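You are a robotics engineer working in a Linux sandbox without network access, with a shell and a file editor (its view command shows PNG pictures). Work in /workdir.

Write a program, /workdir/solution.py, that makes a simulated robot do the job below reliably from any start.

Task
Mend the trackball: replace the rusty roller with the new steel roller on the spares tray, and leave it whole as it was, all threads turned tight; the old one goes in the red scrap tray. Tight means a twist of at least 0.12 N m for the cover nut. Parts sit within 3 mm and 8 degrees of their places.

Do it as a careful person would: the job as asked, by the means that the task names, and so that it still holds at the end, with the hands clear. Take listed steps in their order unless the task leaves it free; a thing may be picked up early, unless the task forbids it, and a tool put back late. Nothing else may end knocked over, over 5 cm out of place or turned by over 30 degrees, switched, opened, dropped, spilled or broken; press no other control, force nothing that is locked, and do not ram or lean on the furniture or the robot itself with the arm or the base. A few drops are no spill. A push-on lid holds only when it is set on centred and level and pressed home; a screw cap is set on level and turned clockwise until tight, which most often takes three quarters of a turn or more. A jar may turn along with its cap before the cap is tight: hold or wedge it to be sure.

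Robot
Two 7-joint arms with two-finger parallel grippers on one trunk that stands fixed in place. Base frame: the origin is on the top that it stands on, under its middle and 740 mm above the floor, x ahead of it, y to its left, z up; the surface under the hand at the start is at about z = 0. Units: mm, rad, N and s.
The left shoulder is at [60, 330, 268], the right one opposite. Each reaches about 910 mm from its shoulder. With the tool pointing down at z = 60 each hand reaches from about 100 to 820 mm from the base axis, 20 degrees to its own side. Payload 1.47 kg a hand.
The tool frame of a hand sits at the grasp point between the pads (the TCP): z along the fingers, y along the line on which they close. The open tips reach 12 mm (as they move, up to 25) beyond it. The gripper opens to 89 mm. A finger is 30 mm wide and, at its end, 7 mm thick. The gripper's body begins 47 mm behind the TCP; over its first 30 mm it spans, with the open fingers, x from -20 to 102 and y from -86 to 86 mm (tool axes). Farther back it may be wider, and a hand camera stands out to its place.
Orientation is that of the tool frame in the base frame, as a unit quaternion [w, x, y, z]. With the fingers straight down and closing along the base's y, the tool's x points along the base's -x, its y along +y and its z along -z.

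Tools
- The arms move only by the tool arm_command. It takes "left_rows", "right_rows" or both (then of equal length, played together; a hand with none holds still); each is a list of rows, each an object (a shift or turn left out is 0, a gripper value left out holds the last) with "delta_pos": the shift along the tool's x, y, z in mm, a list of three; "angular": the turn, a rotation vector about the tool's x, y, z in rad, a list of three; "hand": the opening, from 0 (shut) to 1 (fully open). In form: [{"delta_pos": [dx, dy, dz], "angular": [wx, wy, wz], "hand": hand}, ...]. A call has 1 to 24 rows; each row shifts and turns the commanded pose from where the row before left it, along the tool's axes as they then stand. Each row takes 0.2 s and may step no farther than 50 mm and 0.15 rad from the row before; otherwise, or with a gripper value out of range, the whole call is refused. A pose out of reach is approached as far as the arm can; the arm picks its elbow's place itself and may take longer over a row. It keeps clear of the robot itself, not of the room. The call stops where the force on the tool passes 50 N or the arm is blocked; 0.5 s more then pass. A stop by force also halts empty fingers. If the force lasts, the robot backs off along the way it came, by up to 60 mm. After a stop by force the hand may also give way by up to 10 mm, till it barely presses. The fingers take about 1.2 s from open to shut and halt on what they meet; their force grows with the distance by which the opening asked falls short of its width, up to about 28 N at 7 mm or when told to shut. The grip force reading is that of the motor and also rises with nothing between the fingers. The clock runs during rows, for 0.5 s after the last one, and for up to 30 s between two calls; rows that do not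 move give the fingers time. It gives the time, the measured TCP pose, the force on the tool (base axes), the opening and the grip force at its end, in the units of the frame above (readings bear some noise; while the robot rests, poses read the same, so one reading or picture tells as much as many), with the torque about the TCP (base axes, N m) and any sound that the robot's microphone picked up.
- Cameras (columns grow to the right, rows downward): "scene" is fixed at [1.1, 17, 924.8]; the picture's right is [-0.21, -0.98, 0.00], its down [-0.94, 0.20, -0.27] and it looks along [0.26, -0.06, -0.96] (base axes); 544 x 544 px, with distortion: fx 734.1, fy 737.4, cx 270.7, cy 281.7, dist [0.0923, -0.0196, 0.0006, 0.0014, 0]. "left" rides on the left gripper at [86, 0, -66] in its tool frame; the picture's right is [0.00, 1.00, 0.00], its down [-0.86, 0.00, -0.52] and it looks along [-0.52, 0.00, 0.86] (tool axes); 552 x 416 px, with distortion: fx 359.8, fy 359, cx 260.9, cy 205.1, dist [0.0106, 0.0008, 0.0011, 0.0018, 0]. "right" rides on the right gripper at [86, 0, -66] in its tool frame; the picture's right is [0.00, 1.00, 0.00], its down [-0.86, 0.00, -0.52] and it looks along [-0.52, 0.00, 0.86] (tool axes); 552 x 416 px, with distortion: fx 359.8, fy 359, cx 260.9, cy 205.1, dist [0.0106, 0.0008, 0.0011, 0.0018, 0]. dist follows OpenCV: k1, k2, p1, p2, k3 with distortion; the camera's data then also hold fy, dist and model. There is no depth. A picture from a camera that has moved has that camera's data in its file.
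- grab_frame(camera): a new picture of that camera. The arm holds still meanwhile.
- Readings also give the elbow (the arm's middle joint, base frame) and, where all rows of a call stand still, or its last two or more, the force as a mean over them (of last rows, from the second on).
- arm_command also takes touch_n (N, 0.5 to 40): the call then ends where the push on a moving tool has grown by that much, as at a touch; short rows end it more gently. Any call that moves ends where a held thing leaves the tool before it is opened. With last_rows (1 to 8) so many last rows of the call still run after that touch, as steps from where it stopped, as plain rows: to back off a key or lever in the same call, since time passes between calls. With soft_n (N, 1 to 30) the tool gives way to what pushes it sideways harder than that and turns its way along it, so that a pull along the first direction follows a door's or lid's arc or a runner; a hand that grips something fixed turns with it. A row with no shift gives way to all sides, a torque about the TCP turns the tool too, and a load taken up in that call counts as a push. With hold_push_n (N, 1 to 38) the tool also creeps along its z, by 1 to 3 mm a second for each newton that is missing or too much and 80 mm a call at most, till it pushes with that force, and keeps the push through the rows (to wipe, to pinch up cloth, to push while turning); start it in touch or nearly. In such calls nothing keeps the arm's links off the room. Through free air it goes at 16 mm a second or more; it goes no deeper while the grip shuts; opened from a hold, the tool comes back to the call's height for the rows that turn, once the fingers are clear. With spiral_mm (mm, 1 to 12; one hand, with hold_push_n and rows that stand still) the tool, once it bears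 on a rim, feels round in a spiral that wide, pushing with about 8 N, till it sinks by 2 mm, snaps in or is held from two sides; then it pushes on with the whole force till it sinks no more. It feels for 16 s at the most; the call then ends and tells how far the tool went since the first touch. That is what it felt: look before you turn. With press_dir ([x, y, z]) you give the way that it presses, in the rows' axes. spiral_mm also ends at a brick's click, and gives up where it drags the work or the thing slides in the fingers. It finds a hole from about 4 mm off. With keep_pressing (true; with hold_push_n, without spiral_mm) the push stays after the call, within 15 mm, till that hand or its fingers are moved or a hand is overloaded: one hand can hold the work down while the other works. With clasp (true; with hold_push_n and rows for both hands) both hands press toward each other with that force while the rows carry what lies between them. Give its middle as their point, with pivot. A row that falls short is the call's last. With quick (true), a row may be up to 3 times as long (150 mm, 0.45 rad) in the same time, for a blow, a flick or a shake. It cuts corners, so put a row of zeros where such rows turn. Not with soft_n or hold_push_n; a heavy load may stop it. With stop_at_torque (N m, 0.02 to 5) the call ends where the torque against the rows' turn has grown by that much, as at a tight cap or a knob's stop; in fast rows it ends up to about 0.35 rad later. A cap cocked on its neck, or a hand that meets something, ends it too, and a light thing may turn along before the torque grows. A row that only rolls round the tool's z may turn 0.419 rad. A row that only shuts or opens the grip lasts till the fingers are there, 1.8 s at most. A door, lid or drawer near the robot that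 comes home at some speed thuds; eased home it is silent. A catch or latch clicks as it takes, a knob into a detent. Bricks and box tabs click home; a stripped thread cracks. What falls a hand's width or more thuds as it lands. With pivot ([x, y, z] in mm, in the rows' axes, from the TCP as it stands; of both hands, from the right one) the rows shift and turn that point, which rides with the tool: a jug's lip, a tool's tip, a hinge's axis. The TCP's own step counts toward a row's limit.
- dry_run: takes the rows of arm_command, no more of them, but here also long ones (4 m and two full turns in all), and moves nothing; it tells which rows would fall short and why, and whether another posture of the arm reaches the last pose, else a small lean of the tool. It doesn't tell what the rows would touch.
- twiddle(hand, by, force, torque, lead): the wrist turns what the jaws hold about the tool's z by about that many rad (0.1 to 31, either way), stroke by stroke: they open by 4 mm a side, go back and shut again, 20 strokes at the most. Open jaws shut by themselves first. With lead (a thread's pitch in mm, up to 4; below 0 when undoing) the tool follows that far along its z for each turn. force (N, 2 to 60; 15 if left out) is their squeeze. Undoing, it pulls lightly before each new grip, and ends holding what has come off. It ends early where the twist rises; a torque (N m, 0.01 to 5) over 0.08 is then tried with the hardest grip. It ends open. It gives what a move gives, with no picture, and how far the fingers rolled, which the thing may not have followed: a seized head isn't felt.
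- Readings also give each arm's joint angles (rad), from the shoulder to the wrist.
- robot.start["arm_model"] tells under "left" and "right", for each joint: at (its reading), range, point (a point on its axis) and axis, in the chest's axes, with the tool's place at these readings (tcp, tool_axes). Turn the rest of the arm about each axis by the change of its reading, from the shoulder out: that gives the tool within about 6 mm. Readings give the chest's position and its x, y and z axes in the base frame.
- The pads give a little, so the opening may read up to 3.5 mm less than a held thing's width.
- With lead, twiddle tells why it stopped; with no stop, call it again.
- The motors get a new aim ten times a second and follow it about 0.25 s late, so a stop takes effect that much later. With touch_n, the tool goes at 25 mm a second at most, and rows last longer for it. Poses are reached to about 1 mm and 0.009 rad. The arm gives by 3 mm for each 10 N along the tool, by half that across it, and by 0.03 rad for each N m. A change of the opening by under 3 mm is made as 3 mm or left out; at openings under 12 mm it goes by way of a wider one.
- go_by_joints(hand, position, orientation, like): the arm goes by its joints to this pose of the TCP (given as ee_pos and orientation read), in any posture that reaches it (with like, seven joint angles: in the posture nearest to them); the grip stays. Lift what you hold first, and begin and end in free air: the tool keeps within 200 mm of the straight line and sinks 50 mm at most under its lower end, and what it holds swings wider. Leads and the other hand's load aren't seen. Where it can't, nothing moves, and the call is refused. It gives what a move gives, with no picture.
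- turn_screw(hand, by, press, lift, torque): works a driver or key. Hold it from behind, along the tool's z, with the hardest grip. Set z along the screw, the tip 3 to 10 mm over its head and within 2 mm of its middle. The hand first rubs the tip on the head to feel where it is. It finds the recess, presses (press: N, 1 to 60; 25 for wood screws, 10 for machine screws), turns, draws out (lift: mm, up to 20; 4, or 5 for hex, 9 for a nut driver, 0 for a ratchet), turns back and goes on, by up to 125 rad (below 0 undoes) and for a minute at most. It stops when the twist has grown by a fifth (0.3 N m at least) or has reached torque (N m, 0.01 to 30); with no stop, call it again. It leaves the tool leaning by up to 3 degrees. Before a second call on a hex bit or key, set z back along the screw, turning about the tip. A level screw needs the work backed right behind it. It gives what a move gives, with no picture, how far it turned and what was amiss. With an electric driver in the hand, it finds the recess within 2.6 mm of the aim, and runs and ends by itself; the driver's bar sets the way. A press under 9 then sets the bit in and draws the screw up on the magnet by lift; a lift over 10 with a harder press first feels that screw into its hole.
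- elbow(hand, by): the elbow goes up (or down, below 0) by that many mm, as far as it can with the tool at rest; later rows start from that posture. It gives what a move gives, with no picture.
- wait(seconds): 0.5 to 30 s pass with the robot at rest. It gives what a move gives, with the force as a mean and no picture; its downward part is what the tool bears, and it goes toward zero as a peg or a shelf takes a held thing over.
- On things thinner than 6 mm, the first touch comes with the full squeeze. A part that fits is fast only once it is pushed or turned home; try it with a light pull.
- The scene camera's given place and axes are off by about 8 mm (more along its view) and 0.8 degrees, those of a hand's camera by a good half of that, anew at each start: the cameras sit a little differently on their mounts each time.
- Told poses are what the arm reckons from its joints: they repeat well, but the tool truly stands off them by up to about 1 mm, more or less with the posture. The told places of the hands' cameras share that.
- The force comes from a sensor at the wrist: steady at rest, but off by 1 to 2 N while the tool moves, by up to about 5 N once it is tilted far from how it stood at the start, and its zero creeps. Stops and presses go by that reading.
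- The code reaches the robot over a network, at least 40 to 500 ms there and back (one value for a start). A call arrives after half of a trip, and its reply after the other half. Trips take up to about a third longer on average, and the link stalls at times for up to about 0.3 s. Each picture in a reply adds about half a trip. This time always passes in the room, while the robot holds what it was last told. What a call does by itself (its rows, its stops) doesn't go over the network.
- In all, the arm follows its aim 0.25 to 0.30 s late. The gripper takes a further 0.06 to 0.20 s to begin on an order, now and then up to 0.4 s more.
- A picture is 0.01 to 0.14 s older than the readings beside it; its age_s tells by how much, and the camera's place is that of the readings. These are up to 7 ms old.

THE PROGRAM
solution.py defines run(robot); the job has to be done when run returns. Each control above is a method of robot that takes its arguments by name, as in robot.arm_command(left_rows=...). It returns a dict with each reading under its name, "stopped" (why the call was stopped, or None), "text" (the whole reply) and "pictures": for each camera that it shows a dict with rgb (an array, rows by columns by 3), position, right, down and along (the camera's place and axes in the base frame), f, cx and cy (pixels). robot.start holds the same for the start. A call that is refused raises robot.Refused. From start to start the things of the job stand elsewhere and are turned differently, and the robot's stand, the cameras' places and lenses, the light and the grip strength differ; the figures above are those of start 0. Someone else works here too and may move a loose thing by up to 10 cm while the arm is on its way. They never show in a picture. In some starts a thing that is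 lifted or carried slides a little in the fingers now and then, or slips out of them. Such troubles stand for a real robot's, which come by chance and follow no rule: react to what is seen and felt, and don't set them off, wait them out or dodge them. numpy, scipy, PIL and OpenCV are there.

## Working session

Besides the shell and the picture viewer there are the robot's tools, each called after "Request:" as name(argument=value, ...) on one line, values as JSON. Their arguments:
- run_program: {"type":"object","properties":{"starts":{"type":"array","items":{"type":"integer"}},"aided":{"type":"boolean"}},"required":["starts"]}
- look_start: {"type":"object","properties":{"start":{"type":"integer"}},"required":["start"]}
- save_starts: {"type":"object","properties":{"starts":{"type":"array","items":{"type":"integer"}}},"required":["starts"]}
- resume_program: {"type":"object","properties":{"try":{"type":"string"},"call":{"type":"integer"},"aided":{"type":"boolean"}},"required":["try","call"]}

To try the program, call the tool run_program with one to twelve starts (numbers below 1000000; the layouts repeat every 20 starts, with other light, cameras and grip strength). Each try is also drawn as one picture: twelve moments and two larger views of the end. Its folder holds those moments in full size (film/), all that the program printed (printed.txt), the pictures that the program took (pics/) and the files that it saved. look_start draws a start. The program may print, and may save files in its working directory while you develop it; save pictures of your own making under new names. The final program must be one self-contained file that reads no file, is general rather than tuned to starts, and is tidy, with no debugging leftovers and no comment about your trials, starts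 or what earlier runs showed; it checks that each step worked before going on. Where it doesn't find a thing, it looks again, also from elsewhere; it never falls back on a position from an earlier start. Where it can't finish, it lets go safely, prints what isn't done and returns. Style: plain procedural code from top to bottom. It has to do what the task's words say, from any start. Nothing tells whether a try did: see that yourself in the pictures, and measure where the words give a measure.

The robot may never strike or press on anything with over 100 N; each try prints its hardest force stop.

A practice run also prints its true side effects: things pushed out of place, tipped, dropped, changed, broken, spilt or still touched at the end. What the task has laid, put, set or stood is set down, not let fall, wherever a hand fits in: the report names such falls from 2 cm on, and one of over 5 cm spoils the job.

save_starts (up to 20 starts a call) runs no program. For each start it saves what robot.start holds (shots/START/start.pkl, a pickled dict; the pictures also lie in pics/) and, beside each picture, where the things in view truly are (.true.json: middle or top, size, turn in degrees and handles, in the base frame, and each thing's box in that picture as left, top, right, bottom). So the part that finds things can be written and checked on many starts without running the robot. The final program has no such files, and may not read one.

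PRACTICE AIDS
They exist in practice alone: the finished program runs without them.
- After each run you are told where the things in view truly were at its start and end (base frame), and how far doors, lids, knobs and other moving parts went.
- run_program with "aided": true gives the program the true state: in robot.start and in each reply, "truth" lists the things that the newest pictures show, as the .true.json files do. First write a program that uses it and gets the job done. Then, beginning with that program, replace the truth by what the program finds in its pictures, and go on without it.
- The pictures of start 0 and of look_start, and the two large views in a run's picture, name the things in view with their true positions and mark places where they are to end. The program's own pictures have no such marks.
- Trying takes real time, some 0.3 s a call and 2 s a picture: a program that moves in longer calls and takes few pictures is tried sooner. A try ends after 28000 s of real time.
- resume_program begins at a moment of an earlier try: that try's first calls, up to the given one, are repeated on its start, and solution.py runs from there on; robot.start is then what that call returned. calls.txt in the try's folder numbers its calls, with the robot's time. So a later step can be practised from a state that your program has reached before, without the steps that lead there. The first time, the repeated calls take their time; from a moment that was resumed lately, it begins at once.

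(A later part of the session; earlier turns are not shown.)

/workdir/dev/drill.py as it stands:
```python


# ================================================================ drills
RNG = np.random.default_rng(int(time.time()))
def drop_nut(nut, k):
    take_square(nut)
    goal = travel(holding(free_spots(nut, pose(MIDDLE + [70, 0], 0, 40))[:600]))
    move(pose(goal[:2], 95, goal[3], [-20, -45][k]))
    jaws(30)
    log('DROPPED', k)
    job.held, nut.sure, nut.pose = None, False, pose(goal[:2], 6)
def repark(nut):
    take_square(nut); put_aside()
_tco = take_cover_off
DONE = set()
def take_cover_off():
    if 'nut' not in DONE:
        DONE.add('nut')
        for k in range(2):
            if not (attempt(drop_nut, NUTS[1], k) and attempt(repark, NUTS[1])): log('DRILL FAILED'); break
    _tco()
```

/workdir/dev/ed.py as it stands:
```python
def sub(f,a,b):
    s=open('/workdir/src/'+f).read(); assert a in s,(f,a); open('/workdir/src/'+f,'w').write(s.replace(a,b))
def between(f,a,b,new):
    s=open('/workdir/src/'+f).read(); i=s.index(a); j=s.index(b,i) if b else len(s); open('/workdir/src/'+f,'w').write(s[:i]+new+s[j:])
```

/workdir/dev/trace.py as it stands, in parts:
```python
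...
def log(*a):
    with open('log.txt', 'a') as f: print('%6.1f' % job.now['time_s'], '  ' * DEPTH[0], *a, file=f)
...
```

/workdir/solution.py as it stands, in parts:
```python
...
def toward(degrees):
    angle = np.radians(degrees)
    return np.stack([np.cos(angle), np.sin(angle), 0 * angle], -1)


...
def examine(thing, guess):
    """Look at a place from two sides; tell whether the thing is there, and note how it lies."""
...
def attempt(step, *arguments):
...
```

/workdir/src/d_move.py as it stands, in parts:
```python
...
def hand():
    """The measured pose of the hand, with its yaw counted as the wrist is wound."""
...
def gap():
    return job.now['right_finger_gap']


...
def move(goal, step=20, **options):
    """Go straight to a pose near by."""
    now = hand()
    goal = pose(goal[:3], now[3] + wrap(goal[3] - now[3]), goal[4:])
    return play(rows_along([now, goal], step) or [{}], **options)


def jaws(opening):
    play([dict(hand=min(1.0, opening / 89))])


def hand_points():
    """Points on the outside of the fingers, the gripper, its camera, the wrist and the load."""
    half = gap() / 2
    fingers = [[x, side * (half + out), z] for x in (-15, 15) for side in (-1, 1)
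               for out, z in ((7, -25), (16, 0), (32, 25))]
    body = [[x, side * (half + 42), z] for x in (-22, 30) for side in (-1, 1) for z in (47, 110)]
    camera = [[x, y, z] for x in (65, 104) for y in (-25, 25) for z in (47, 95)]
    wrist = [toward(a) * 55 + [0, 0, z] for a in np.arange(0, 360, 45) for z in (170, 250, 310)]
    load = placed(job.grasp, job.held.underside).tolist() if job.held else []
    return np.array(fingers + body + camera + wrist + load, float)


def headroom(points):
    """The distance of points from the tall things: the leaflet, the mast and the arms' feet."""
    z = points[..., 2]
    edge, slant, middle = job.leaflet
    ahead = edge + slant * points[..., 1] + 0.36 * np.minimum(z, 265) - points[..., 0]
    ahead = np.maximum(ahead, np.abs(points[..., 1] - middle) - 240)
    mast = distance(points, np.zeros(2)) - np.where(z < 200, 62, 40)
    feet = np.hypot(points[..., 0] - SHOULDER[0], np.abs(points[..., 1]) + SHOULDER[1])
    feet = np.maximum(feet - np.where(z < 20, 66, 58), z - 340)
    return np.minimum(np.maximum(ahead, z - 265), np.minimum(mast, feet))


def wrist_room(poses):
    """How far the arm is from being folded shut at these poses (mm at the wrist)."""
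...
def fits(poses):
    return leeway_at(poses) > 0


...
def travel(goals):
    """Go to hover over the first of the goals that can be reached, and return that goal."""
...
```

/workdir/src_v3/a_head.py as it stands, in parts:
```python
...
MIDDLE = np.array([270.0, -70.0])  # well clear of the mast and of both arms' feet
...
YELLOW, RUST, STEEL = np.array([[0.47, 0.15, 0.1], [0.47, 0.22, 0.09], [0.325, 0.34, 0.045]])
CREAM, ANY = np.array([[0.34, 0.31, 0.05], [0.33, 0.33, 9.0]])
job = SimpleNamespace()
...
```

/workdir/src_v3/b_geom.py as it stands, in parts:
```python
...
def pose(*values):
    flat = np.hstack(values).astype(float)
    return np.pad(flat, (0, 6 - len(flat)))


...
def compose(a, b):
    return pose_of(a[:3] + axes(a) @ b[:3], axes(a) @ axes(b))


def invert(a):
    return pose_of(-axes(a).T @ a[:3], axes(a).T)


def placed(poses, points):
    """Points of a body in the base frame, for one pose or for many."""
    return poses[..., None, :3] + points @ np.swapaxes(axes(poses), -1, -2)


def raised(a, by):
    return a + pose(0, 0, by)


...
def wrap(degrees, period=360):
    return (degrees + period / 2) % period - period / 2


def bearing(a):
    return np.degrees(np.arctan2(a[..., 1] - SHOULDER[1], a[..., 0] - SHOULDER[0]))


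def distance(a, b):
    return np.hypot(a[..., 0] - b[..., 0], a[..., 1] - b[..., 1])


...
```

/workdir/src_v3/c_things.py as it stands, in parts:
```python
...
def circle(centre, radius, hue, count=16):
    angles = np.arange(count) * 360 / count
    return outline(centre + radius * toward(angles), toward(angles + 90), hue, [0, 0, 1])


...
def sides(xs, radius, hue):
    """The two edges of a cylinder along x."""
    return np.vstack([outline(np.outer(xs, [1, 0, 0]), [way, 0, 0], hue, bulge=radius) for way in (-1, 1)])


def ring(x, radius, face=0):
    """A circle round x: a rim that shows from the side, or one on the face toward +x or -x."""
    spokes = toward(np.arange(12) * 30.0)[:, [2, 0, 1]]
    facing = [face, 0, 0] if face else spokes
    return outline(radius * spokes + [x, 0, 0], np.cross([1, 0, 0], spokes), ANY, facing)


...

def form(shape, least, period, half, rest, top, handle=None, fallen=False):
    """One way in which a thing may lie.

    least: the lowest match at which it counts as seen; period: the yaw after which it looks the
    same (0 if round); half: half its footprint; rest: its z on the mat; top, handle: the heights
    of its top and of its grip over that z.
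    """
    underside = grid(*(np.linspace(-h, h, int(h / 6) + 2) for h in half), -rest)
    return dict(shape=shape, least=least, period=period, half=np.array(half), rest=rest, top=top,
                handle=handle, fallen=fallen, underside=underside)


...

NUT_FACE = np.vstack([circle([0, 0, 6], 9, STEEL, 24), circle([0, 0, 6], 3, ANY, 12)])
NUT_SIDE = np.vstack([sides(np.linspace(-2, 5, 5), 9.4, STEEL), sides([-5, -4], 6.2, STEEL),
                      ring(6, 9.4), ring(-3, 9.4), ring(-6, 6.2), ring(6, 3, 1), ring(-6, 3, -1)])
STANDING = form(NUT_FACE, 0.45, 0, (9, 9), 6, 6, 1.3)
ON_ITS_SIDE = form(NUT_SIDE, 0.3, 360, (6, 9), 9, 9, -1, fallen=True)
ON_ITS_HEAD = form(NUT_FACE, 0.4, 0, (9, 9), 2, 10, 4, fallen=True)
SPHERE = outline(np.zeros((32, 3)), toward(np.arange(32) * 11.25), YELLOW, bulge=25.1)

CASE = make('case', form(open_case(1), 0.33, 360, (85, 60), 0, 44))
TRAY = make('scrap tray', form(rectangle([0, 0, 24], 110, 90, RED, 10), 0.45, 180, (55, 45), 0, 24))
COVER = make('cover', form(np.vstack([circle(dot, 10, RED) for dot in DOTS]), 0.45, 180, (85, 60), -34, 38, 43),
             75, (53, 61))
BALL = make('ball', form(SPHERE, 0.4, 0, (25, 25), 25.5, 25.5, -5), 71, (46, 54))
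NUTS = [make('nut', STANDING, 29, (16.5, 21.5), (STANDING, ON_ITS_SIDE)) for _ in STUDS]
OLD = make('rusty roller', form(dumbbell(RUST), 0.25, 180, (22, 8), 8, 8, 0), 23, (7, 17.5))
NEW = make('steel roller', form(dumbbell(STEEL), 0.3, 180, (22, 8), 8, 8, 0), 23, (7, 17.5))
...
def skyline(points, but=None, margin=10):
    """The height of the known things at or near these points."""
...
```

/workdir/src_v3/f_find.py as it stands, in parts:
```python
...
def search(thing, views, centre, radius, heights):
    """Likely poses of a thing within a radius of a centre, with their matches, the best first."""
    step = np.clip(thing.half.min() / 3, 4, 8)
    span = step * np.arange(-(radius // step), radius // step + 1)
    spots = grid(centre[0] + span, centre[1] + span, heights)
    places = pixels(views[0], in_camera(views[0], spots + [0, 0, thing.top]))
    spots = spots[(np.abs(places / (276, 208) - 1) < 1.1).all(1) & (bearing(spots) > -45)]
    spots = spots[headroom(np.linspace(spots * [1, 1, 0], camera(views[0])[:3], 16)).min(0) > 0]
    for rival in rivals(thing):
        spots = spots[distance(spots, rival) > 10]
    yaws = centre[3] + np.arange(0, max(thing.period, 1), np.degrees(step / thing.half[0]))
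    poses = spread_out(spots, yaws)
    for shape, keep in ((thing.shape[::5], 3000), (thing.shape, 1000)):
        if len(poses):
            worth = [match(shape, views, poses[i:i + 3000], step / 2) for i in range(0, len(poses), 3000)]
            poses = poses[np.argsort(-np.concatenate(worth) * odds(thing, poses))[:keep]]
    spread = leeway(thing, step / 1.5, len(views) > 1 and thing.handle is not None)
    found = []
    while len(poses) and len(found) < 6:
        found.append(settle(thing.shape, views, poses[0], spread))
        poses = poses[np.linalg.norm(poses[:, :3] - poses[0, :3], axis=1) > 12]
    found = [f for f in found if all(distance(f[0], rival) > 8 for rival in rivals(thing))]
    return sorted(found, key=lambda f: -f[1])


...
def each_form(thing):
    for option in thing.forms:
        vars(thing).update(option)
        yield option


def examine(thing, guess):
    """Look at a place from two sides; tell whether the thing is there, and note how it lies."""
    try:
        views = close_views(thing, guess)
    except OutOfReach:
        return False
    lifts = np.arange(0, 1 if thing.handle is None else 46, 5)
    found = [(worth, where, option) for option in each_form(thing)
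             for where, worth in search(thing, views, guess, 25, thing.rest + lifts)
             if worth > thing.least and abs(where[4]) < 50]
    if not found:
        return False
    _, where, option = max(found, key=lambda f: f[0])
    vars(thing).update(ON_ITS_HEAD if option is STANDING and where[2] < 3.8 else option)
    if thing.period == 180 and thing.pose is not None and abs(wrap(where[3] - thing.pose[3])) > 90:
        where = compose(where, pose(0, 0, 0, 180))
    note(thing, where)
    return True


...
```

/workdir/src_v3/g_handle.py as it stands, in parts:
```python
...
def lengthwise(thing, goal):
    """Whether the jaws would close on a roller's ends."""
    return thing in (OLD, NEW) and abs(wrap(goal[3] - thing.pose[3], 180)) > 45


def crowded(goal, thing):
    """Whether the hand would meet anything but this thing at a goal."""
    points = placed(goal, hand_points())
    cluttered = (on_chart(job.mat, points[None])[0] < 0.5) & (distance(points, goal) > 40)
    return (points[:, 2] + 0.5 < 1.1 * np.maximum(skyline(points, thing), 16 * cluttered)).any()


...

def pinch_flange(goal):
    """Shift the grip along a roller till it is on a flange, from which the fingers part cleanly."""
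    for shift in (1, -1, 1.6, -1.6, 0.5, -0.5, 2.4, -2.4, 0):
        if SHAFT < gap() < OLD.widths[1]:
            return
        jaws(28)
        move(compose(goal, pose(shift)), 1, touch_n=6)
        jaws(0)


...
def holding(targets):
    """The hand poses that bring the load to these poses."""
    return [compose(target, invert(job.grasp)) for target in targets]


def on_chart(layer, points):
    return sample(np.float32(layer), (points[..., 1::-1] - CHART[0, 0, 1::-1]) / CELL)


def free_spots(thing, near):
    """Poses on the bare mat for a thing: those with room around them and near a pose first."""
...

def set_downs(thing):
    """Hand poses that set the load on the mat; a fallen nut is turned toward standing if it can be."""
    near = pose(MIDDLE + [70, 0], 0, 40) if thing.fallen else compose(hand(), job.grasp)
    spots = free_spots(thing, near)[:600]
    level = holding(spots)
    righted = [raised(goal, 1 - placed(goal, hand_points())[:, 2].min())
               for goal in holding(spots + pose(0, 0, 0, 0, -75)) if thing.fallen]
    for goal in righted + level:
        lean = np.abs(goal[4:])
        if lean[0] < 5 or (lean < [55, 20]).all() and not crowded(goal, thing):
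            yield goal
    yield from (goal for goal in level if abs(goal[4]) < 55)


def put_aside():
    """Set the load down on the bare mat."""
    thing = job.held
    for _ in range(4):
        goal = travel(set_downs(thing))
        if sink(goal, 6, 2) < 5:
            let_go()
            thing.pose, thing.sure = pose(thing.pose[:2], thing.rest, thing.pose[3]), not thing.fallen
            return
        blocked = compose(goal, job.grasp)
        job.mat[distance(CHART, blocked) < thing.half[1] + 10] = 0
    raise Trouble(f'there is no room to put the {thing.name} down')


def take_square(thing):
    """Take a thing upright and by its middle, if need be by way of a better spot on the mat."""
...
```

```bash
cd /workdir; python - <<'E'
exec(open('/workdir/dev/ed.py').read())
sub('c_things.py','''def form(shape, least, period, half, rest, top, handle=None, fallen=False):''','''def form(shape, least, period, half, rest, top, handle=None, fallen=False, grounded=False):''')
sub('c_things.py','''    of its top and of its grip over that z.
''','''    of its top and of its grip over that z; grounded: whether it lies thus on the mat alone.
''')
sub('c_things.py','''handle=handle, fallen=fallen, underside=underside)''','''handle=handle, fallen=fallen, grounded=grounded, underside=underside)''')
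between('c_things.py','NUT_FACE =','SPHERE =','''NUT_FACE = np.vstack([circle([0, 0, 6], 9, STEEL, 24), circle([0, 0, 6], 3, ANY, 12)])
NUT_FOOT = np.vstack([circle([0, 0, 3], 9.3, STEEL, 24), circle([0, 0, 6], 4, ANY, 12)])
NUT_SIDE = np.vstack([sides(np.linspace(-2, 5, 5), 9.4, STEEL), sides([-5, -4], 6.2, STEEL),
                      ring(6, 9.4), ring(-3, 9.4), ring(-6, 6.2), ring(6, 3, 1), ring(-6, 3, -1)])
STANDING = form(NUT_FACE, 0.45, 0, (9, 9), 6, 6, 1.3)
ON_ITS_HEAD = form(NUT_FOOT, 0.5, 0, (9, 9), 6, 6, 0, fallen=True)
ON_ITS_SIDE = form(NUT_SIDE, 0.27, 360, (6, 9), 9.2, 9, -1, fallen=True, grounded=True)
''')
sub('c_things.py',"(85, 60), 0, 44))","(85, 60), 0, 44, grounded=True))")
sub('c_things.py',"(55, 45), 0, 24))","(55, 45), 0, 24, grounded=True))")
sub('c_things.py',"(STANDING, ON_ITS_SIDE))","(STANDING, ON_ITS_HEAD, ON_ITS_SIDE))")
sub('f_find.py',"len(views) > 1 and thing.handle is not None)","len(views) > 1 and not thing.grounded)")
sub('f_find.py','''    lifts = np.arange(0, 1 if thing.handle is None else 46, 5)
    found = [(worth, where, option) for option in each_form(thing)
             for where, worth in search(thing, views, guess, 25, thing.rest + lifts)
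''','''    lifts = np.arange(0, 46, 5)
    found = [(worth, where, option) for option in each_form(thing)
             for where, worth in search(thing, views, guess, 25, thing.rest + lifts[:1 if thing.grounded else None])
''')
sub('f_find.py',"vars(thing).update(ON_ITS_HEAD if option is STANDING and where[2] < 3.8 else option)","vars(thing).update(option)")
between('g_handle.py','def crowded','def pinch_flange','''def crowded(goal, thing, margin=10):
    """Whether the hand would come within a margin of anything but this thing at a goal."""
    points = placed(goal, hand_points())
    cluttered = (on_chart(job.mat, points[None])[0] < 0.5) & (distance(points, goal) > 1.8 * thing.half.max())
    return (points[:, 2] + 0.5 < 1.1 * np.maximum(skyline(points, thing, margin), 16 * cluttered)).any()


def grip_at(where, along, turn, pitch, offset, height):
    """The hand pose that has a point on a thing's axis between the pads, offset from their middle."""
    middle = placed(where, np.array([[along, 0, height]]))[0]
    return compose(pose(middle, where[3] + turn, pitch), pose(offset, 0, 21))


def righting_grips(thing, where):
    """The free grips that lean forward, so that leaning back stands a fallen nut up."""
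    goals = [grip_at(where, 0, turn, 25, -6, thing.handle) for turn in range(0, 1 if thing.period else 360, 30)]
    return [goal for goal in goals if fits(goal) and not crowded(goal, thing)]


def grips(thing):
    """Hand poses that grip a thing, those that are clear, upright and by its middle first."""
    def cost(goal):
        wound = abs(wrap(goal[3] - bearing(goal)))
        offset = distance(goal, thing.pose) > 3 or lengthwise(thing, goal)
        strained = wrist_room(goal) < 12 or wound > 145
        no_way_back = thing is COVER and not fits(compose(CASE.pose, compose(invert(COVER.pose), goal)))
        return (crowded(goal, thing, 1), crowded(goal, thing), no_way_back,
                round(abs(goal[4])) + 12 * strained, offset, wound > 120)

    turns = (90, -90) if thing is COVER else (0, 180) if thing.period else np.arange(0, 360, 30) + 50 * thing.misses
    handles = odd = [(0, turn) for turn in turns]
    if thing in (OLD, NEW):
        high = -19 * np.copysign(1, thing.pose[4])
        odd = [(high, 0), (high, 180), (-high, 0), (-high, 180), (0, 90), (0, -90)]
        handles = odd if abs(thing.pose[4]) > 8 or thing.misses % 3 == 2 else handles + odd
    stances = [(pitch, -10 * np.sign(pitch)) for pitch in (0, -15, -25, 15, -35, 25, -45, 35)]
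    if thing in NUTS:
        stances += [(0, 10), (0, -10)]
    goals = [grip_at(thing.pose, *handle, pitch, offset, thing.handle) for pitch, offset in stances
             for handle in (odd if pitch else handles)]
    righting = righting_grips(thing, thing.pose) if thing.fallen and thing.misses % 3 < 2 else []
    return sorted(righting, key=cost) + sorted(goals, key=cost)


''')
between('g_handle.py','def set_downs','def put_aside','''def set_downs(thing):
    """Hand poses that set the load on the mat; a fallen nut is turned toward standing if it can be."""
    near = pose(MIDDLE + [70, 0], 0, 40) if thing.fallen else compose(hand(), job.grasp)
    spots = free_spots(thing, near)[:600]
    level = handy = holding(spots)
    if thing.fallen:
        spots = spots[[bool(righting_grips(thing, spot)) for spot in spots]]
        righted = holding(spots + pose(0, 0, 0, 0, -75))
        handy = [raised(goal, 1 - placed(goal, hand_points())[:, 2].min()) for goal in righted] + holding(spots)
    for goal in handy:
        lean = np.abs(goal[4:])
        if lean[0] < 5 or (lean < [55, 20]).all() and not crowded(goal, thing):
            yield goal
    yield from (goal for goal in level if abs(goal[4]) < 55)


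''')
E
./build.sh; awk 'length>118' src/*.py; sed -n 1,40p dev/drill.py >/dev/null; grep -n "def guesses" -A12 src/f_find.py
```

```text
1362 solution.py
130:def guesses(thing, views):
131-    """The most likely places of a thing in some views of the table."""
132-    lift = 34 if thing is COVER and CASE.on is COVER else 0
133-    found = [(worth / thing.least, where) for _ in each_form(thing) for view in views
134-             for where, worth in search(thing, [view], pose(MIDDLE), 450, thing.rest + lift)]
135-    places = []
136-    for worth, where in sorted(found, key=lambda f: -f[0] * odds(thing, f[1])):
137-        if worth > 0.6 and all(distance(where, p) > 20 for p in places):
138-            places.append(where)
139-    return places[:4]
140-
141-
142-def find(thing):
```

```bash
cd /workdir; python - <<'E'
exec(open('/workdir/dev/ed.py').read())
sub('c_things.py',"(9, 9), 6, 6, 0, fallen=True)","(9, 9), 6, 6, 2.5, fallen=True)")
sub('c_things.py',"NUT_SIDE, 0.27,","NUT_SIDE, 0.28,")
between('d_move.py','def hand_points','def headroom','''def hand_points(loaded=True):
    """Points on the outside of the fingers, the gripper, its camera, the wrist and the load."""
    half = gap() / 2
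    fingers = [[x, side * (half + out), z] for x in (-15, 15) for side in (-1, 1)
               for out, z in ((7, -25), (16, 0), (32, 25))]
    body = [[x, side * (half + 42), z] for x in (-22, 30) for side in (-1, 1) for z in (47, 110)]
    camera = [[x, y, z] for x in (65, 104) for y in (-25, 25) for z in (47, 95)]
    wrist = [toward(a) * 55 + [0, 0, z] for a in np.arange(0, 360, 45) for z in (170, 250, 310)]
    load = placed(job.grasp, job.held.underside).tolist() if job.held and loaded else []
    return np.array(fingers + body + camera + wrist + load, float)


''')
sub('g_handle.py','''    points = placed(goal, hand_points())
    cluttered''','''    points = placed(goal, hand_points(loaded=False))
    cluttered''')
between('g_handle.py','def righting_grips','def grips','''def righting_grips(thing, where, turns):
    """The free grips that lean forward, so that leaning back turns a fallen nut toward standing."""
    goals = [grip_at(where, 0, turn, 25, -6, thing.handle) for turn in turns]
    return [goal for goal in goals if fits(goal) and not crowded(goal, thing)]


''')
sub('g_handle.py','''    righting = righting_grips(thing, thing.pose) if thing.fallen and thing.misses % 3 < 2 else []
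    return sorted(righting, key=cost) + sorted(goals, key=cost)
''','''    goals.sort(key=cost)
    if thing.fallen and thing.misses % 3 < 2:
        return sorted(righting_grips(thing, thing.pose, [0] if thing.period else turns), key=cost) + goals
    return goals
''')
between('g_handle.py','def set_downs','def put_aside','''def set_downs(thing):
    """Hand poses that set the load on the mat; a fallen nut is turned toward standing if it can be."""
    near = pose(MIDDLE + [70, 0], 0, 40) if thing.fallen else compose(hand(), job.grasp)
    spots = sorted(free_spots(thing, near)[:600],
                   key=lambda spot: thing.fallen and not righting_grips(thing, spot, [0]))
    level = holding(spots)
    righted = [raised(goal, 1 - placed(goal, hand_points())[:, 2].min())
               for goal in holding(spot + pose(0, 0, 0, 0, -75) for spot in spots if thing.fallen)]
    for goal in righted + level:
        lean = np.abs(goal[4:])
        if lean[0] < 5 or (lean < [55, 20]).all() and not crowded(goal, thing):
            yield goal
    yield from (goal for goal in level if abs(goal[4]) < 55)


''')
E
cat > dev/drill.py <<'E'


# ================================================================ drills
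RNG = np.random.default_rng(int(time.time()))
def drop_nut(nut, k):
    take_square(nut)
    if k == 1:
        goal = travel(holding(free_spots(nut, pose(MIDDLE + [50, 0], 0, 40))[:600]))
        move(pose(goal[:2], 60, goal[3], -45))
    else:
        edges = [compose(CASE.pose, pose(x, y, 50, yaw)) for x, y in ((88, 0), (-88, 0), (0, 63), (0, -63)) for yaw in (0, 90, 180, 270)]
        edges.sort(key=lambda e: distance(e, MIDDLE + [60, 0]) + 30 * k * RNG.random())
        goal = travel(holding(edges))
    jaws(30)
    log('DROPPED', k, hand())
    job.held, nut.sure, nut.pose = None, False, pose(goal[:2], 6)
def repark(nut):
    take_square(nut); put_aside(); nut.sure = examine(nut, nut.pose)
def take_cover_off():
    for k in range(3):
        if not (attempt(drop_nut, NUTS[1], k) and attempt(repark, NUTS[1])): log('DRILL FAILED'); print('DRILL FAILED', k); break
    raise SystemError('drill over')
E
./build.sh; cat dev/drill.py >> solution.py; python -c "import solution"
```

```text
1363 solution.py
```

Request:
run_program(starts=[0,1,2,3,5,6,7,10,11,13,16,18], aided=true)

```text
start 0: the program ran to its end; ended at 2138 s after 1276 calls; force stops 0; side effects: none; picture: runs/031_start0/film.png
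truly, at the start (base frame, mm): trackball case middle [248.0, -97.0, 22.0], turned -106.0 degrees; steel roller middle [100.0, -177.0, 8.0], turned 139.0 degrees; ball middle [248.0, -97.0, 41.0], turned -106.0 degrees; trackball cover middle [248.0, -97.0, 46.0], turned -106.0 degrees; cover nut middle [266.0, -32.0, 44.0], turned -106.0 degrees; cover nut middle [230.0, -163.0, 44.0], turned -106.0 degrees; red scrap tray top [323.0, 87.0, 4.0], turned 86.0 degrees; scrap tray middle [323.0, 87.0, 12.0], turned -94.0 degrees; leaflet middle [506.0, -133.0, 133.0], turned -84.0 degrees; spares tray middle [224.0, -320.0, 8.0], turned -84.0 degrees
truly, at the end (base frame, mm): trackball case middle [248.0, -99.0, 22.0], turned -106.0 degrees; steel roller middle [100.0, -177.0, 8.0], turned 139.0 degrees; ball middle [248.0, -99.0, 41.0], turned -106.0 degrees; trackball cover middle [248.0, -99.0, 46.0], turned -106.0 degrees; cover nut middle [399.0, -111.0, 9.0], turned 74.0 degrees; cover nut middle [388.0, -96.0, 6.0], turned -106.0 degrees; red scrap tray top [323.0, 87.0, 4.0], turned 86.0 degrees; leaflet middle [506.0, -133.0, 133.0], turned -84.0 degrees; scrap tray middle [323.0, 87.0, 12.0], turned -94.0 degrees; spares tray middle [224.0, -320.0, 8.0], turned -84.0 degrees
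take_nut_off: the arm was stopped on its way
repark: the nut cannot be gripped squarely
repark: the grip on the nut missed
repark: the nut cannot be gripped squarely
repark: the nut cannot be gripped squarely
repark: the nut is nowhere to be seen
repark: the nut is nowhere to be seen
repark: the nut is nowhere to be seen
repark: the nut is nowhere to be seen
repark: there is no way for the arm to get there
repark: there is no way for the arm to get there
DRILL FAILED 2
CRASH SystemError('drill over')

start 1: the program ran to its end; ended at 842 s after 462 calls; force stops 0; side effects: none; picture: runs/031_start1/film.png
truly, at the start (base frame, mm): trackball case middle [218.0, -97.0, 22.0], turned -98.0 degrees; steel roller middle [391.0, -211.0, 8.0], turned -105.0 degrees; ball middle [218.0, -97.0, 41.0], turned -98.0 degrees; trackball cover middle [218.0, -97.0, 46.0], turned -98.0 degrees; cover nut middle [228.0, -30.0, 44.0], turned -98.0 degrees; cover nut middle [208.0, -164.0, 44.0], turned -98.0 degrees; red scrap tray top [388.0, 94.0, 4.0], turned 88.0 degrees; leaflet middle [560.0, -81.0, 133.0], turned -90.0 degrees; scrap tray middle [388.0, 94.0, 12.0], turned -92.0 degrees; spares tray middle [260.0, -380.0, 8.0], turned -73.0 degrees
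truly, at the end (base frame, mm): trackball case middle [218.0, -99.0, 22.0], turned -98.0 degrees; steel roller middle [391.0, -211.0, 8.0], turned -105.0 degrees; ball middle [218.0, -99.0, 41.0], turned -98.0 degrees; trackball cover middle [218.0, -99.0, 46.0], turned -98.0 degrees; cover nut middle [350.0, -70.0, 6.0], turned 153.0 degrees; cover nut middle [288.0, -235.0, 6.0], turned -42.0 degrees; red scrap tray top [388.0, 94.0, 4.0], turned 88.0 degrees; scrap tray middle [388.0, 94.0, 12.0], turned -92.0 degrees; leaflet middle [560.0, -81.0, 133.0], turned -90.0 degrees; spares tray middle [260.0, -380.0, 8.0], turned -73.0 degrees
CRASH SystemError('drill over')

start 2: the program ran to its end; ended at 939 s after 506 calls; force stops 0; side effects: none; picture: runs/031_start2/film.png
truly, at the start (base frame, mm): trackball case middle [278.0, -134.0, 22.0], turned -40.0 degrees; steel roller middle [356.0, -302.0, 8.0], turned 65.0 degrees; ball middle [278.0, -134.0, 41.0], turned -40.0 degrees; trackball cover middle [278.0, -134.0, 46.0], turned -40.0 degrees; cover nut middle [226.0, -90.0, 44.0], turned -40.0 degrees; cover nut middle [329.0, -177.0, 44.0], turned -40.0 degrees; red scrap tray top [363.0, 119.0, 4.0], turned 74.0 degrees; leaflet middle [556.0, -125.0, 133.0], turned -95.0 degrees; scrap tray middle [363.0, 119.0, 12.0], turned -106.0 degrees; spares tray middle [241.0, -371.0, 8.0], turned -103.0 degrees
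truly, at the end (base frame, mm): trackball case middle [277.0, -134.0, 22.0], turned -40.0 degrees; steel roller middle [356.0, -302.0, 8.0], turned 65.0 degrees; ball middle [277.0, -134.0, 41.0], turned -40.0 degrees; trackball cover middle [276.0, -134.0, 46.0], turned -40.0 degrees; cover nut middle [371.0, 1.0, 6.0], turned 168.0 degrees; cover nut middle [381.0, -210.0, 6.0], turned -61.0 degrees; red scrap tray top [363.0, 119.0, 4.0], turned 74.0 degrees; scrap tray middle [363.0, 119.0, 12.0], turned -106.0 degrees; leaflet middle [556.0, -125.0, 133.0], turned -95.0 degrees; spares tray middle [241.0, -371.0, 8.0], turned -103.0 degrees
repark: it found no way there; nothing moved
CRASH SystemError('drill over')

start 3: the program ran to its end; ended at 857 s after 439 calls; force stops 0; side effects: none; picture: runs/031_start3/film.png
truly, at the start (base frame, mm): trackball case middle [285.0, -74.0, 22.0], turned -78.0 degrees; steel roller middle [116.0, -243.0, 8.0], turned -18.0 degrees; ball middle [285.0, -74.0, 41.0], turned -78.0 degrees; trackball cover middle [285.0, -74.0, 46.0], turned -78.0 degrees; cover nut middle [271.0, -7.0, 44.0], turned -78.0 degrees; cover nut middle [299.0, -141.0, 44.0], turned -78.0 degrees; red scrap tray top [312.0, 167.0, 4.0], turned 86.0 degrees; leaflet middle [514.0, -33.0, 133.0], turned -91.0 degrees; spares tray middle [253.0, -307.0, 8.0], turned -70.0 degrees; scrap tray middle [312.0, 167.0, 12.0], turned -94.0 degrees
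truly, at the end (base frame, mm): trackball case middle [284.0, -75.0, 22.0], turned -79.0 degrees; ball middle [284.0, -75.0, 41.0], turned -79.0 degrees; trackball cover middle [284.0, -76.0, 46.0], turned -79.0 degrees; cover nut middle [407.0, -27.0, 9.0], turned 170.0 degrees; cover nut middle [329.0, -200.0, 6.0], turned -97.0 degrees; red scrap tray top [312.0, 167.0, 4.0], turned 86.0 degrees; leaflet middle [515.0, -33.0, 133.0], turned -91.0 degrees; scrap tray middle [312.0, 167.0, 12.0], turned -94.0 degrees; spares tray middle [253.0, -307.0, 8.0], turned -70.0 degrees
repark: the nut cannot be gripped squarely
repark: there is no way for the arm to get there
repark: there is no way for the arm to get there
repark: there is no way for the arm to get there
repark: there is no way for the arm to get there
repark: there is no way for the arm to get there
repark: there is no way for the arm to get there
DRILL FAILED 1
CRASH SystemError('drill over')

start 5: the program ran to its end; ended at 538 s after 301 calls; force stops 0; side effects: none; picture: runs/031_start5/film.png
truly, at the start (base frame, mm): trackball case middle [314.0, -99.0, 22.0], turned -125.0 degrees; steel roller middle [342.0, -308.0, 15.0], turned 39.0 degrees; ball middle [314.0, -99.0, 41.0], turned -125.0 degrees; trackball cover middle [314.0, -99.0, 46.0], turned -125.0 degrees; cover nut middle [352.0, -43.0, 44.0], turned -125.0 degrees; cover nut middle [275.0, -155.0, 44.0], turned -125.0 degrees; red scrap tray top [373.0, 94.0, 4.0], turned 73.0 degrees; scrap tray middle [373.0, 94.0, 12.0], turned -107.0 degrees; leaflet middle [559.0, -95.0, 133.0], turned -91.0 degrees; spares tray middle [272.0, -339.0, 8.0], turned -93.0 degrees
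truly, at the end (base frame, mm): trackball case middle [314.0, -100.0, 22.0], turned -124.0 degrees; steel roller middle [342.0, -308.0, 15.0], turned 39.0 degrees; ball middle [314.0, -100.0, 41.0], turned -124.0 degrees; trackball cover middle [314.0, -100.0, 46.0], turned -124.0 degrees; cover nut middle [442.0, -275.0, 6.0], turned 109.0 degrees; cover nut middle [390.0, -180.0, 6.0], turned -49.0 degrees; red scrap tray top [373.0, 94.0, 4.0], turned 73.0 degrees; spares tray middle [272.0, -339.0, 8.0], turned -93.0 degrees; leaflet middle [559.0, -95.0, 133.0], turned -91.0 degrees; scrap tray middle [373.0, 94.0, 12.0], turned -107.0 degrees
repark: there is no way for the arm to get there
repark: there is no way for the arm to get there
repark: there is no way for the arm to get there
repark: there is no way for the arm to get there
repark: there is no way for the arm to get there
repark: there is no way for the arm to get there
DRILL FAILED 1
CRASH SystemError('drill over')

start 6: the program ran to its end; ended at 1093 s after 610 calls; force stops 0; side effects: none; picture: runs/031_start6/film.png
truly, at the start (base frame, mm): trackball case middle [161.0, -51.0, 22.0], turned -65.0 degrees; steel roller middle [356.0, -107.0, 8.0], turned 156.0 degrees; ball middle [161.0, -51.0, 41.0], turned -65.0 degrees; trackball cover middle [161.0, -51.0, 46.0], turned -65.0 degrees; cover nut middle [133.0, 11.0, 44.0], turned -65.0 degrees; cover nut middle [190.0, -113.0, 44.0], turned -65.0 degrees; red scrap tray top [380.0, 104.0, 4.0], turned 94.0 degrees; scrap tray middle [380.0, 104.0, 12.0], turned -86.0 degrees; leaflet middle [558.0, -105.0, 133.0], turned -95.0 degrees; spares tray middle [292.0, -363.0, 8.0], turned -60.0 degrees
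truly, at the end (base frame, mm): trackball case middle [160.0, -52.0, 22.0], turned -66.0 degrees; ball middle [160.0, -52.0, 41.0], turned -66.0 degrees; trackball cover middle [160.0, -52.0, 46.0], turned -66.0 degrees; cover nut middle [250.0, 11.0, 6.0], turned -60.0 degrees; cover nut middle [230.0, -160.0, 6.0], turned 14.0 degrees; red scrap tray top [380.0, 104.0, 4.0], turned 94.0 degrees; scrap tray middle [380.0, 104.0, 12.0], turned -86.0 degrees; leaflet middle [558.0, -105.0, 133.0], turned -95.0 degrees; spares tray middle [292.0, -363.0, 8.0], turned -60.0 degrees
repark: the grip on the nut missed
CRASH SystemError('drill over')

start 7: the program ran to its end; ended at 575 s after 393 calls; force stops 0; side effects: none; picture: runs/031_start7/film.png
truly, at the start (base frame, mm): trackball case middle [188.0, -103.0, 22.0], turned -63.0 degrees; steel roller middle [346.0, -201.0, 8.0], turned 122.0 degrees; ball middle [188.0, -103.0, 41.0], turned -63.0 degrees; trackball cover middle [188.0, -103.0, 46.0], turned -63.0 degrees; cover nut middle [157.0, -43.0, 44.0], turned -63.0 degrees; cover nut middle [219.0, -163.0, 44.0], turned -63.0 degrees; red scrap tray top [313.0, 107.0, 4.0], turned 90.0 degrees; leaflet middle [488.0, -85.0, 133.0], turned -89.0 degrees; spares tray middle [228.0, -353.0, 8.0], turned -101.0 degrees; scrap tray middle [313.0, 107.0, 12.0], turned -90.0 degrees
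truly, at the end (base frame, mm): trackball case middle [188.0, -104.0, 22.0], turned -63.0 degrees; steel roller middle [346.0, -201.0, 8.0], turned 122.0 degrees; ball middle [188.0, -104.0, 41.0], turned -63.0 degrees; trackball cover middle [188.0, -104.0, 46.0], turned -63.0 degrees; cover nut middle [290.0, -40.0, 6.0], turned 16.0 degrees; cover nut middle [270.0, -210.0, 6.0], turned 0.0 degrees; red scrap tray top [313.0, 107.0, 4.0], turned 90.0 degrees; scrap tray middle [313.0, 107.0, 12.0], turned -90.0 degrees; leaflet middle [488.0, -85.0, 133.0], turned -89.0 degrees; spares tray middle [228.0, -353.0, 8.0], turned -101.0 degrees
repark: the arm was stopped on its way
CRASH SystemError('drill over')

start 10: the program ran to its end; ended at 1672 s after 897 calls; force stops 0; side effects: none; picture: runs/031_start10/film.png
truly, at the start (base frame, mm): trackball case middle [307.0, -36.0, 22.0], turned -102.0 degrees; steel roller middle [159.0, -108.0, 8.0], turned 71.0 degrees; ball middle [307.0, -36.0, 41.0], turned -102.0 degrees; trackball cover middle [307.0, -36.0, 46.0], turned -102.0 degrees; cover nut middle [320.0, 30.0, 44.0], turned -102.0 degrees; cover nut middle [293.0, -103.0, 44.0], turned -102.0 degrees; red scrap tray top [394.0, 163.0, 4.0], turned 88.0 degrees; leaflet middle [565.0, -41.0, 133.0], turned -88.0 degrees; scrap tray middle [394.0, 163.0, 12.0], turned -92.0 degrees; spares tray middle [296.0, -284.0, 8.0], turned -108.0 degrees
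truly, at the end (base frame, mm): trackball case middle [306.0, -38.0, 22.0], turned -102.0 degrees; ball middle [306.0, -38.0, 41.0], turned -102.0 degrees; trackball cover middle [305.0, -38.0, 46.0], turned -102.0 degrees; cover nut middle [421.0, 21.0, 9.0], turned 176.0 degrees; cover nut middle [389.0, -139.0, 6.0], turned -1.0 degrees; red scrap tray top [394.0, 163.0, 4.0], turned 88.0 degrees; leaflet middle [565.0, -41.0, 133.0], turned -88.0 degrees; scrap tray middle [394.0, 163.0, 12.0], turned -92.0 degrees; spares tray middle [296.0, -284.0, 8.0], turned -108.0 degrees
repark: the nut cannot be gripped squarely
repark: the nut cannot be gripped squarely
repark: the nut cannot be gripped squarely
repark: the nut cannot be gripped squarely
repark: the nut cannot be gripped squarely
repark: the nut cannot be gripped squarely
DRILL FAILED 0
CRASH SystemError('drill over')

start 11: the program ran to its end; ended at 1000 s after 560 calls; force stops 0; side effects: none; picture: runs/031_start11/film.png
truly, at the start (base frame, mm): trackball case middle [191.0, 77.0, 22.0], turned -34.0 degrees; steel roller middle [238.0, -107.0, 8.0], turned -137.0 degrees; ball middle [191.0, 77.0, 41.0], turned -34.0 degrees; trackball cover middle [191.0, 77.0, 46.0], turned -34.0 degrees; cover nut middle [135.0, 115.0, 44.0], turned -34.0 degrees; cover nut middle [247.0, 38.0, 44.0], turned -34.0 degrees; red scrap tray top [373.0, 175.0, 4.0], turned 88.0 degrees; leaflet middle [552.0, -22.0, 133.0], turned -94.0 degrees; scrap tray middle [373.0, 175.0, 12.0], turned -92.0 degrees; spares tray middle [265.0, -284.0, 8.0], turned -94.0 degrees
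truly, at the end (base frame, mm): trackball case middle [190.0, 77.0, 22.0], turned -35.0 degrees; steel roller middle [237.0, -107.0, 8.0], turned -137.0 degrees; ball middle [190.0, 77.0, 41.0], turned -35.0 degrees; trackball cover middle [190.0, 77.0, 46.0], turned -35.0 degrees; cover nut middle [409.0, 70.0, 6.0], turned 138.0 degrees; cover nut middle [349.0, 69.0, 6.0], turned 63.0 degrees; red scrap tray top [373.0, 175.0, 4.0], turned 88.0 degrees; scrap tray middle [373.0, 175.0, 12.0], turned -92.0 degrees; leaflet middle [552.0, -22.0, 133.0], turned -94.0 degrees; spares tray middle [265.0, -284.0, 8.0], turned -94.0 degrees
repark: the nut cannot be gripped squarely
CRASH SystemError('drill over')

start 13: the program ran to its end; ended at 1229 s after 745 calls; force stops 0; side effects: none; picture: runs/031_start13/film.png
truly, at the start (base frame, mm): trackball case middle [213.0, -139.0, 22.0], turned -71.0 degrees; steel roller middle [53.0, -205.0, 8.0], turned -135.0 degrees; ball middle [213.0, -139.0, 41.0], turned -71.0 degrees; trackball cover middle [213.0, -139.0, 46.0], turned -71.0 degrees; cover nut middle [191.0, -75.0, 44.0], turned -71.0 degrees; cover nut middle [235.0, -204.0, 44.0], turned -71.0 degrees; red scrap tray top [259.0, 112.0, 4.0], turned 95.0 degrees; leaflet middle [456.0, -132.0, 133.0], turned -93.0 degrees; scrap tray middle [259.0, 112.0, 12.0], turned -85.0 degrees; spares tray middle [192.0, -361.0, 8.0], turned -89.0 degrees
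truly, at the end (base frame, mm): trackball case middle [213.0, -141.0, 22.0], turned -71.0 degrees; steel roller middle [53.0, -205.0, 8.0], turned -135.0 degrees; ball middle [213.0, -141.0, 41.0], turned -71.0 degrees; trackball cover middle [213.0, -141.0, 46.0], turned -71.0 degrees; cover nut middle [289.0, -20.0, 6.0], turned -10.0 degrees; cover nut middle [167.0, -252.0, 6.0], turned 132.0 degrees; red scrap tray top [259.0, 112.0, 4.0], turned 95.0 degrees; scrap tray middle [259.0, 112.0, 12.0], turned -85.0 degrees; leaflet middle [456.0, -132.0, 133.0], turned -93.0 degrees; spares tray middle [192.0, -361.0, 8.0], turned -89.0 degrees
take_nut_off: the arm was stopped on its way
repark: the grip on the nut missed
repark: the nut cannot be gripped squarely
repark: the arm was stopped on its way
repark: the nut cannot be gripped squarely
CRASH SystemError('drill over')

start 16: the program ran to its end; ended at 750 s after 429 calls; force stops 0; side effects: tb scrap is still touched; picture: runs/031_start16/film.png
truly, at the start (base frame, mm): trackball case middle [302.0, -108.0, 22.0], turned -58.0 degrees; steel roller middle [424.0, -259.0, 8.0], turned 132.0 degrees; ball middle [302.0, -108.0, 41.0], turned -58.0 degrees; trackball cover middle [302.0, -108.0, 46.0], turned -58.0 degrees; cover nut middle [266.0, -51.0, 44.0], turned -58.0 degrees; cover nut middle [339.0, -166.0, 44.0], turned -58.0 degrees; red scrap tray top [348.0, 104.0, 4.0], turned 117.0 degrees; scrap tray middle [348.0, 104.0, 12.0], turned -63.0 degrees; leaflet middle [568.0, -144.0, 133.0], turned -87.0 degrees; spares tray middle [245.0, -370.0, 8.0], turned -83.0 degrees
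truly, at the end (base frame, mm): trackball case middle [302.0, -108.0, 22.0], turned -58.0 degrees; steel roller middle [424.0, -259.0, 8.0], turned 132.0 degrees; ball middle [302.0, -108.0, 41.0], turned -58.0 degrees; trackball cover middle [302.0, -108.0, 46.0], turned -58.0 degrees; cover nut middle [358.0, 35.0, 9.0], turned 53.0 degrees; cover nut middle [370.0, -220.0, 6.0], turned 31.0 degrees; red scrap tray top [348.0, 106.0, 4.0], turned 117.0 degrees; scrap tray middle [348.0, 106.0, 12.0], turned -63.0 degrees; leaflet middle [568.0, -144.0, 133.0], turned -87.0 degrees; spares tray middle [245.0, -370.0, 8.0], turned -83.0 degrees
repark: the grip on the nut missed
repark: the grip on the nut missed
repark: the grip on the nut missed
repark: the grip on the nut missed
repark: the grip on the nut missed
repark: the grip on the nut missed
DRILL FAILED 1
CRASH SystemError('drill over')

start 18: the program ran to its end; ended at 671 s after 421 calls; force stops 0; side effects: none; picture: runs/031_start18/film.png
truly, at the start (base frame, mm): trackball case middle [190.0, -59.0, 22.0], turned -79.0 degrees; steel roller middle [330.0, -195.0, 8.0], turned 53.0 degrees; ball middle [190.0, -59.0, 41.0], turned -79.0 degrees; trackball cover middle [190.0, -59.0, 46.0], turned -79.0 degrees; cover nut middle [177.0, 8.0, 44.0], turned -79.0 degrees; cover nut middle [204.0, -126.0, 44.0], turned -79.0 degrees; red scrap tray top [350.0, 81.0, 4.0], turned 97.0 degrees; leaflet middle [569.0, -148.0, 133.0], turned -88.0 degrees; spares tray middle [277.0, -348.0, 8.0], turned -54.0 degrees; scrap tray middle [350.0, 81.0, 12.0], turned -83.0 degrees
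truly, at the end (base frame, mm): trackball case middle [190.0, -61.0, 22.0], turned -79.0 degrees; steel roller middle [330.0, -195.0, 8.0], turned 53.0 degrees; ball middle [190.0, -61.0, 41.0], turned -79.0 degrees; trackball cover middle [190.0, -60.0, 46.0], turned -79.0 degrees; cover nut middle [350.0, -70.0, 6.0], turned -35.0 degrees; cover nut middle [249.0, -180.0, 6.0], turned -35.0 degrees; red scrap tray top [350.0, 81.0, 4.0], turned 97.0 degrees; scrap tray middle [350.0, 81.0, 12.0], turned -83.0 degrees; leaflet middle [569.0, -148.0, 133.0], turned -88.0 degrees; spares tray middle [277.0, -348.0, 8.0], turned -54.0 degrees
repark: the grip on the nut missed
repark: the grip on the nut missed
CRASH SystemError('drill over')
```

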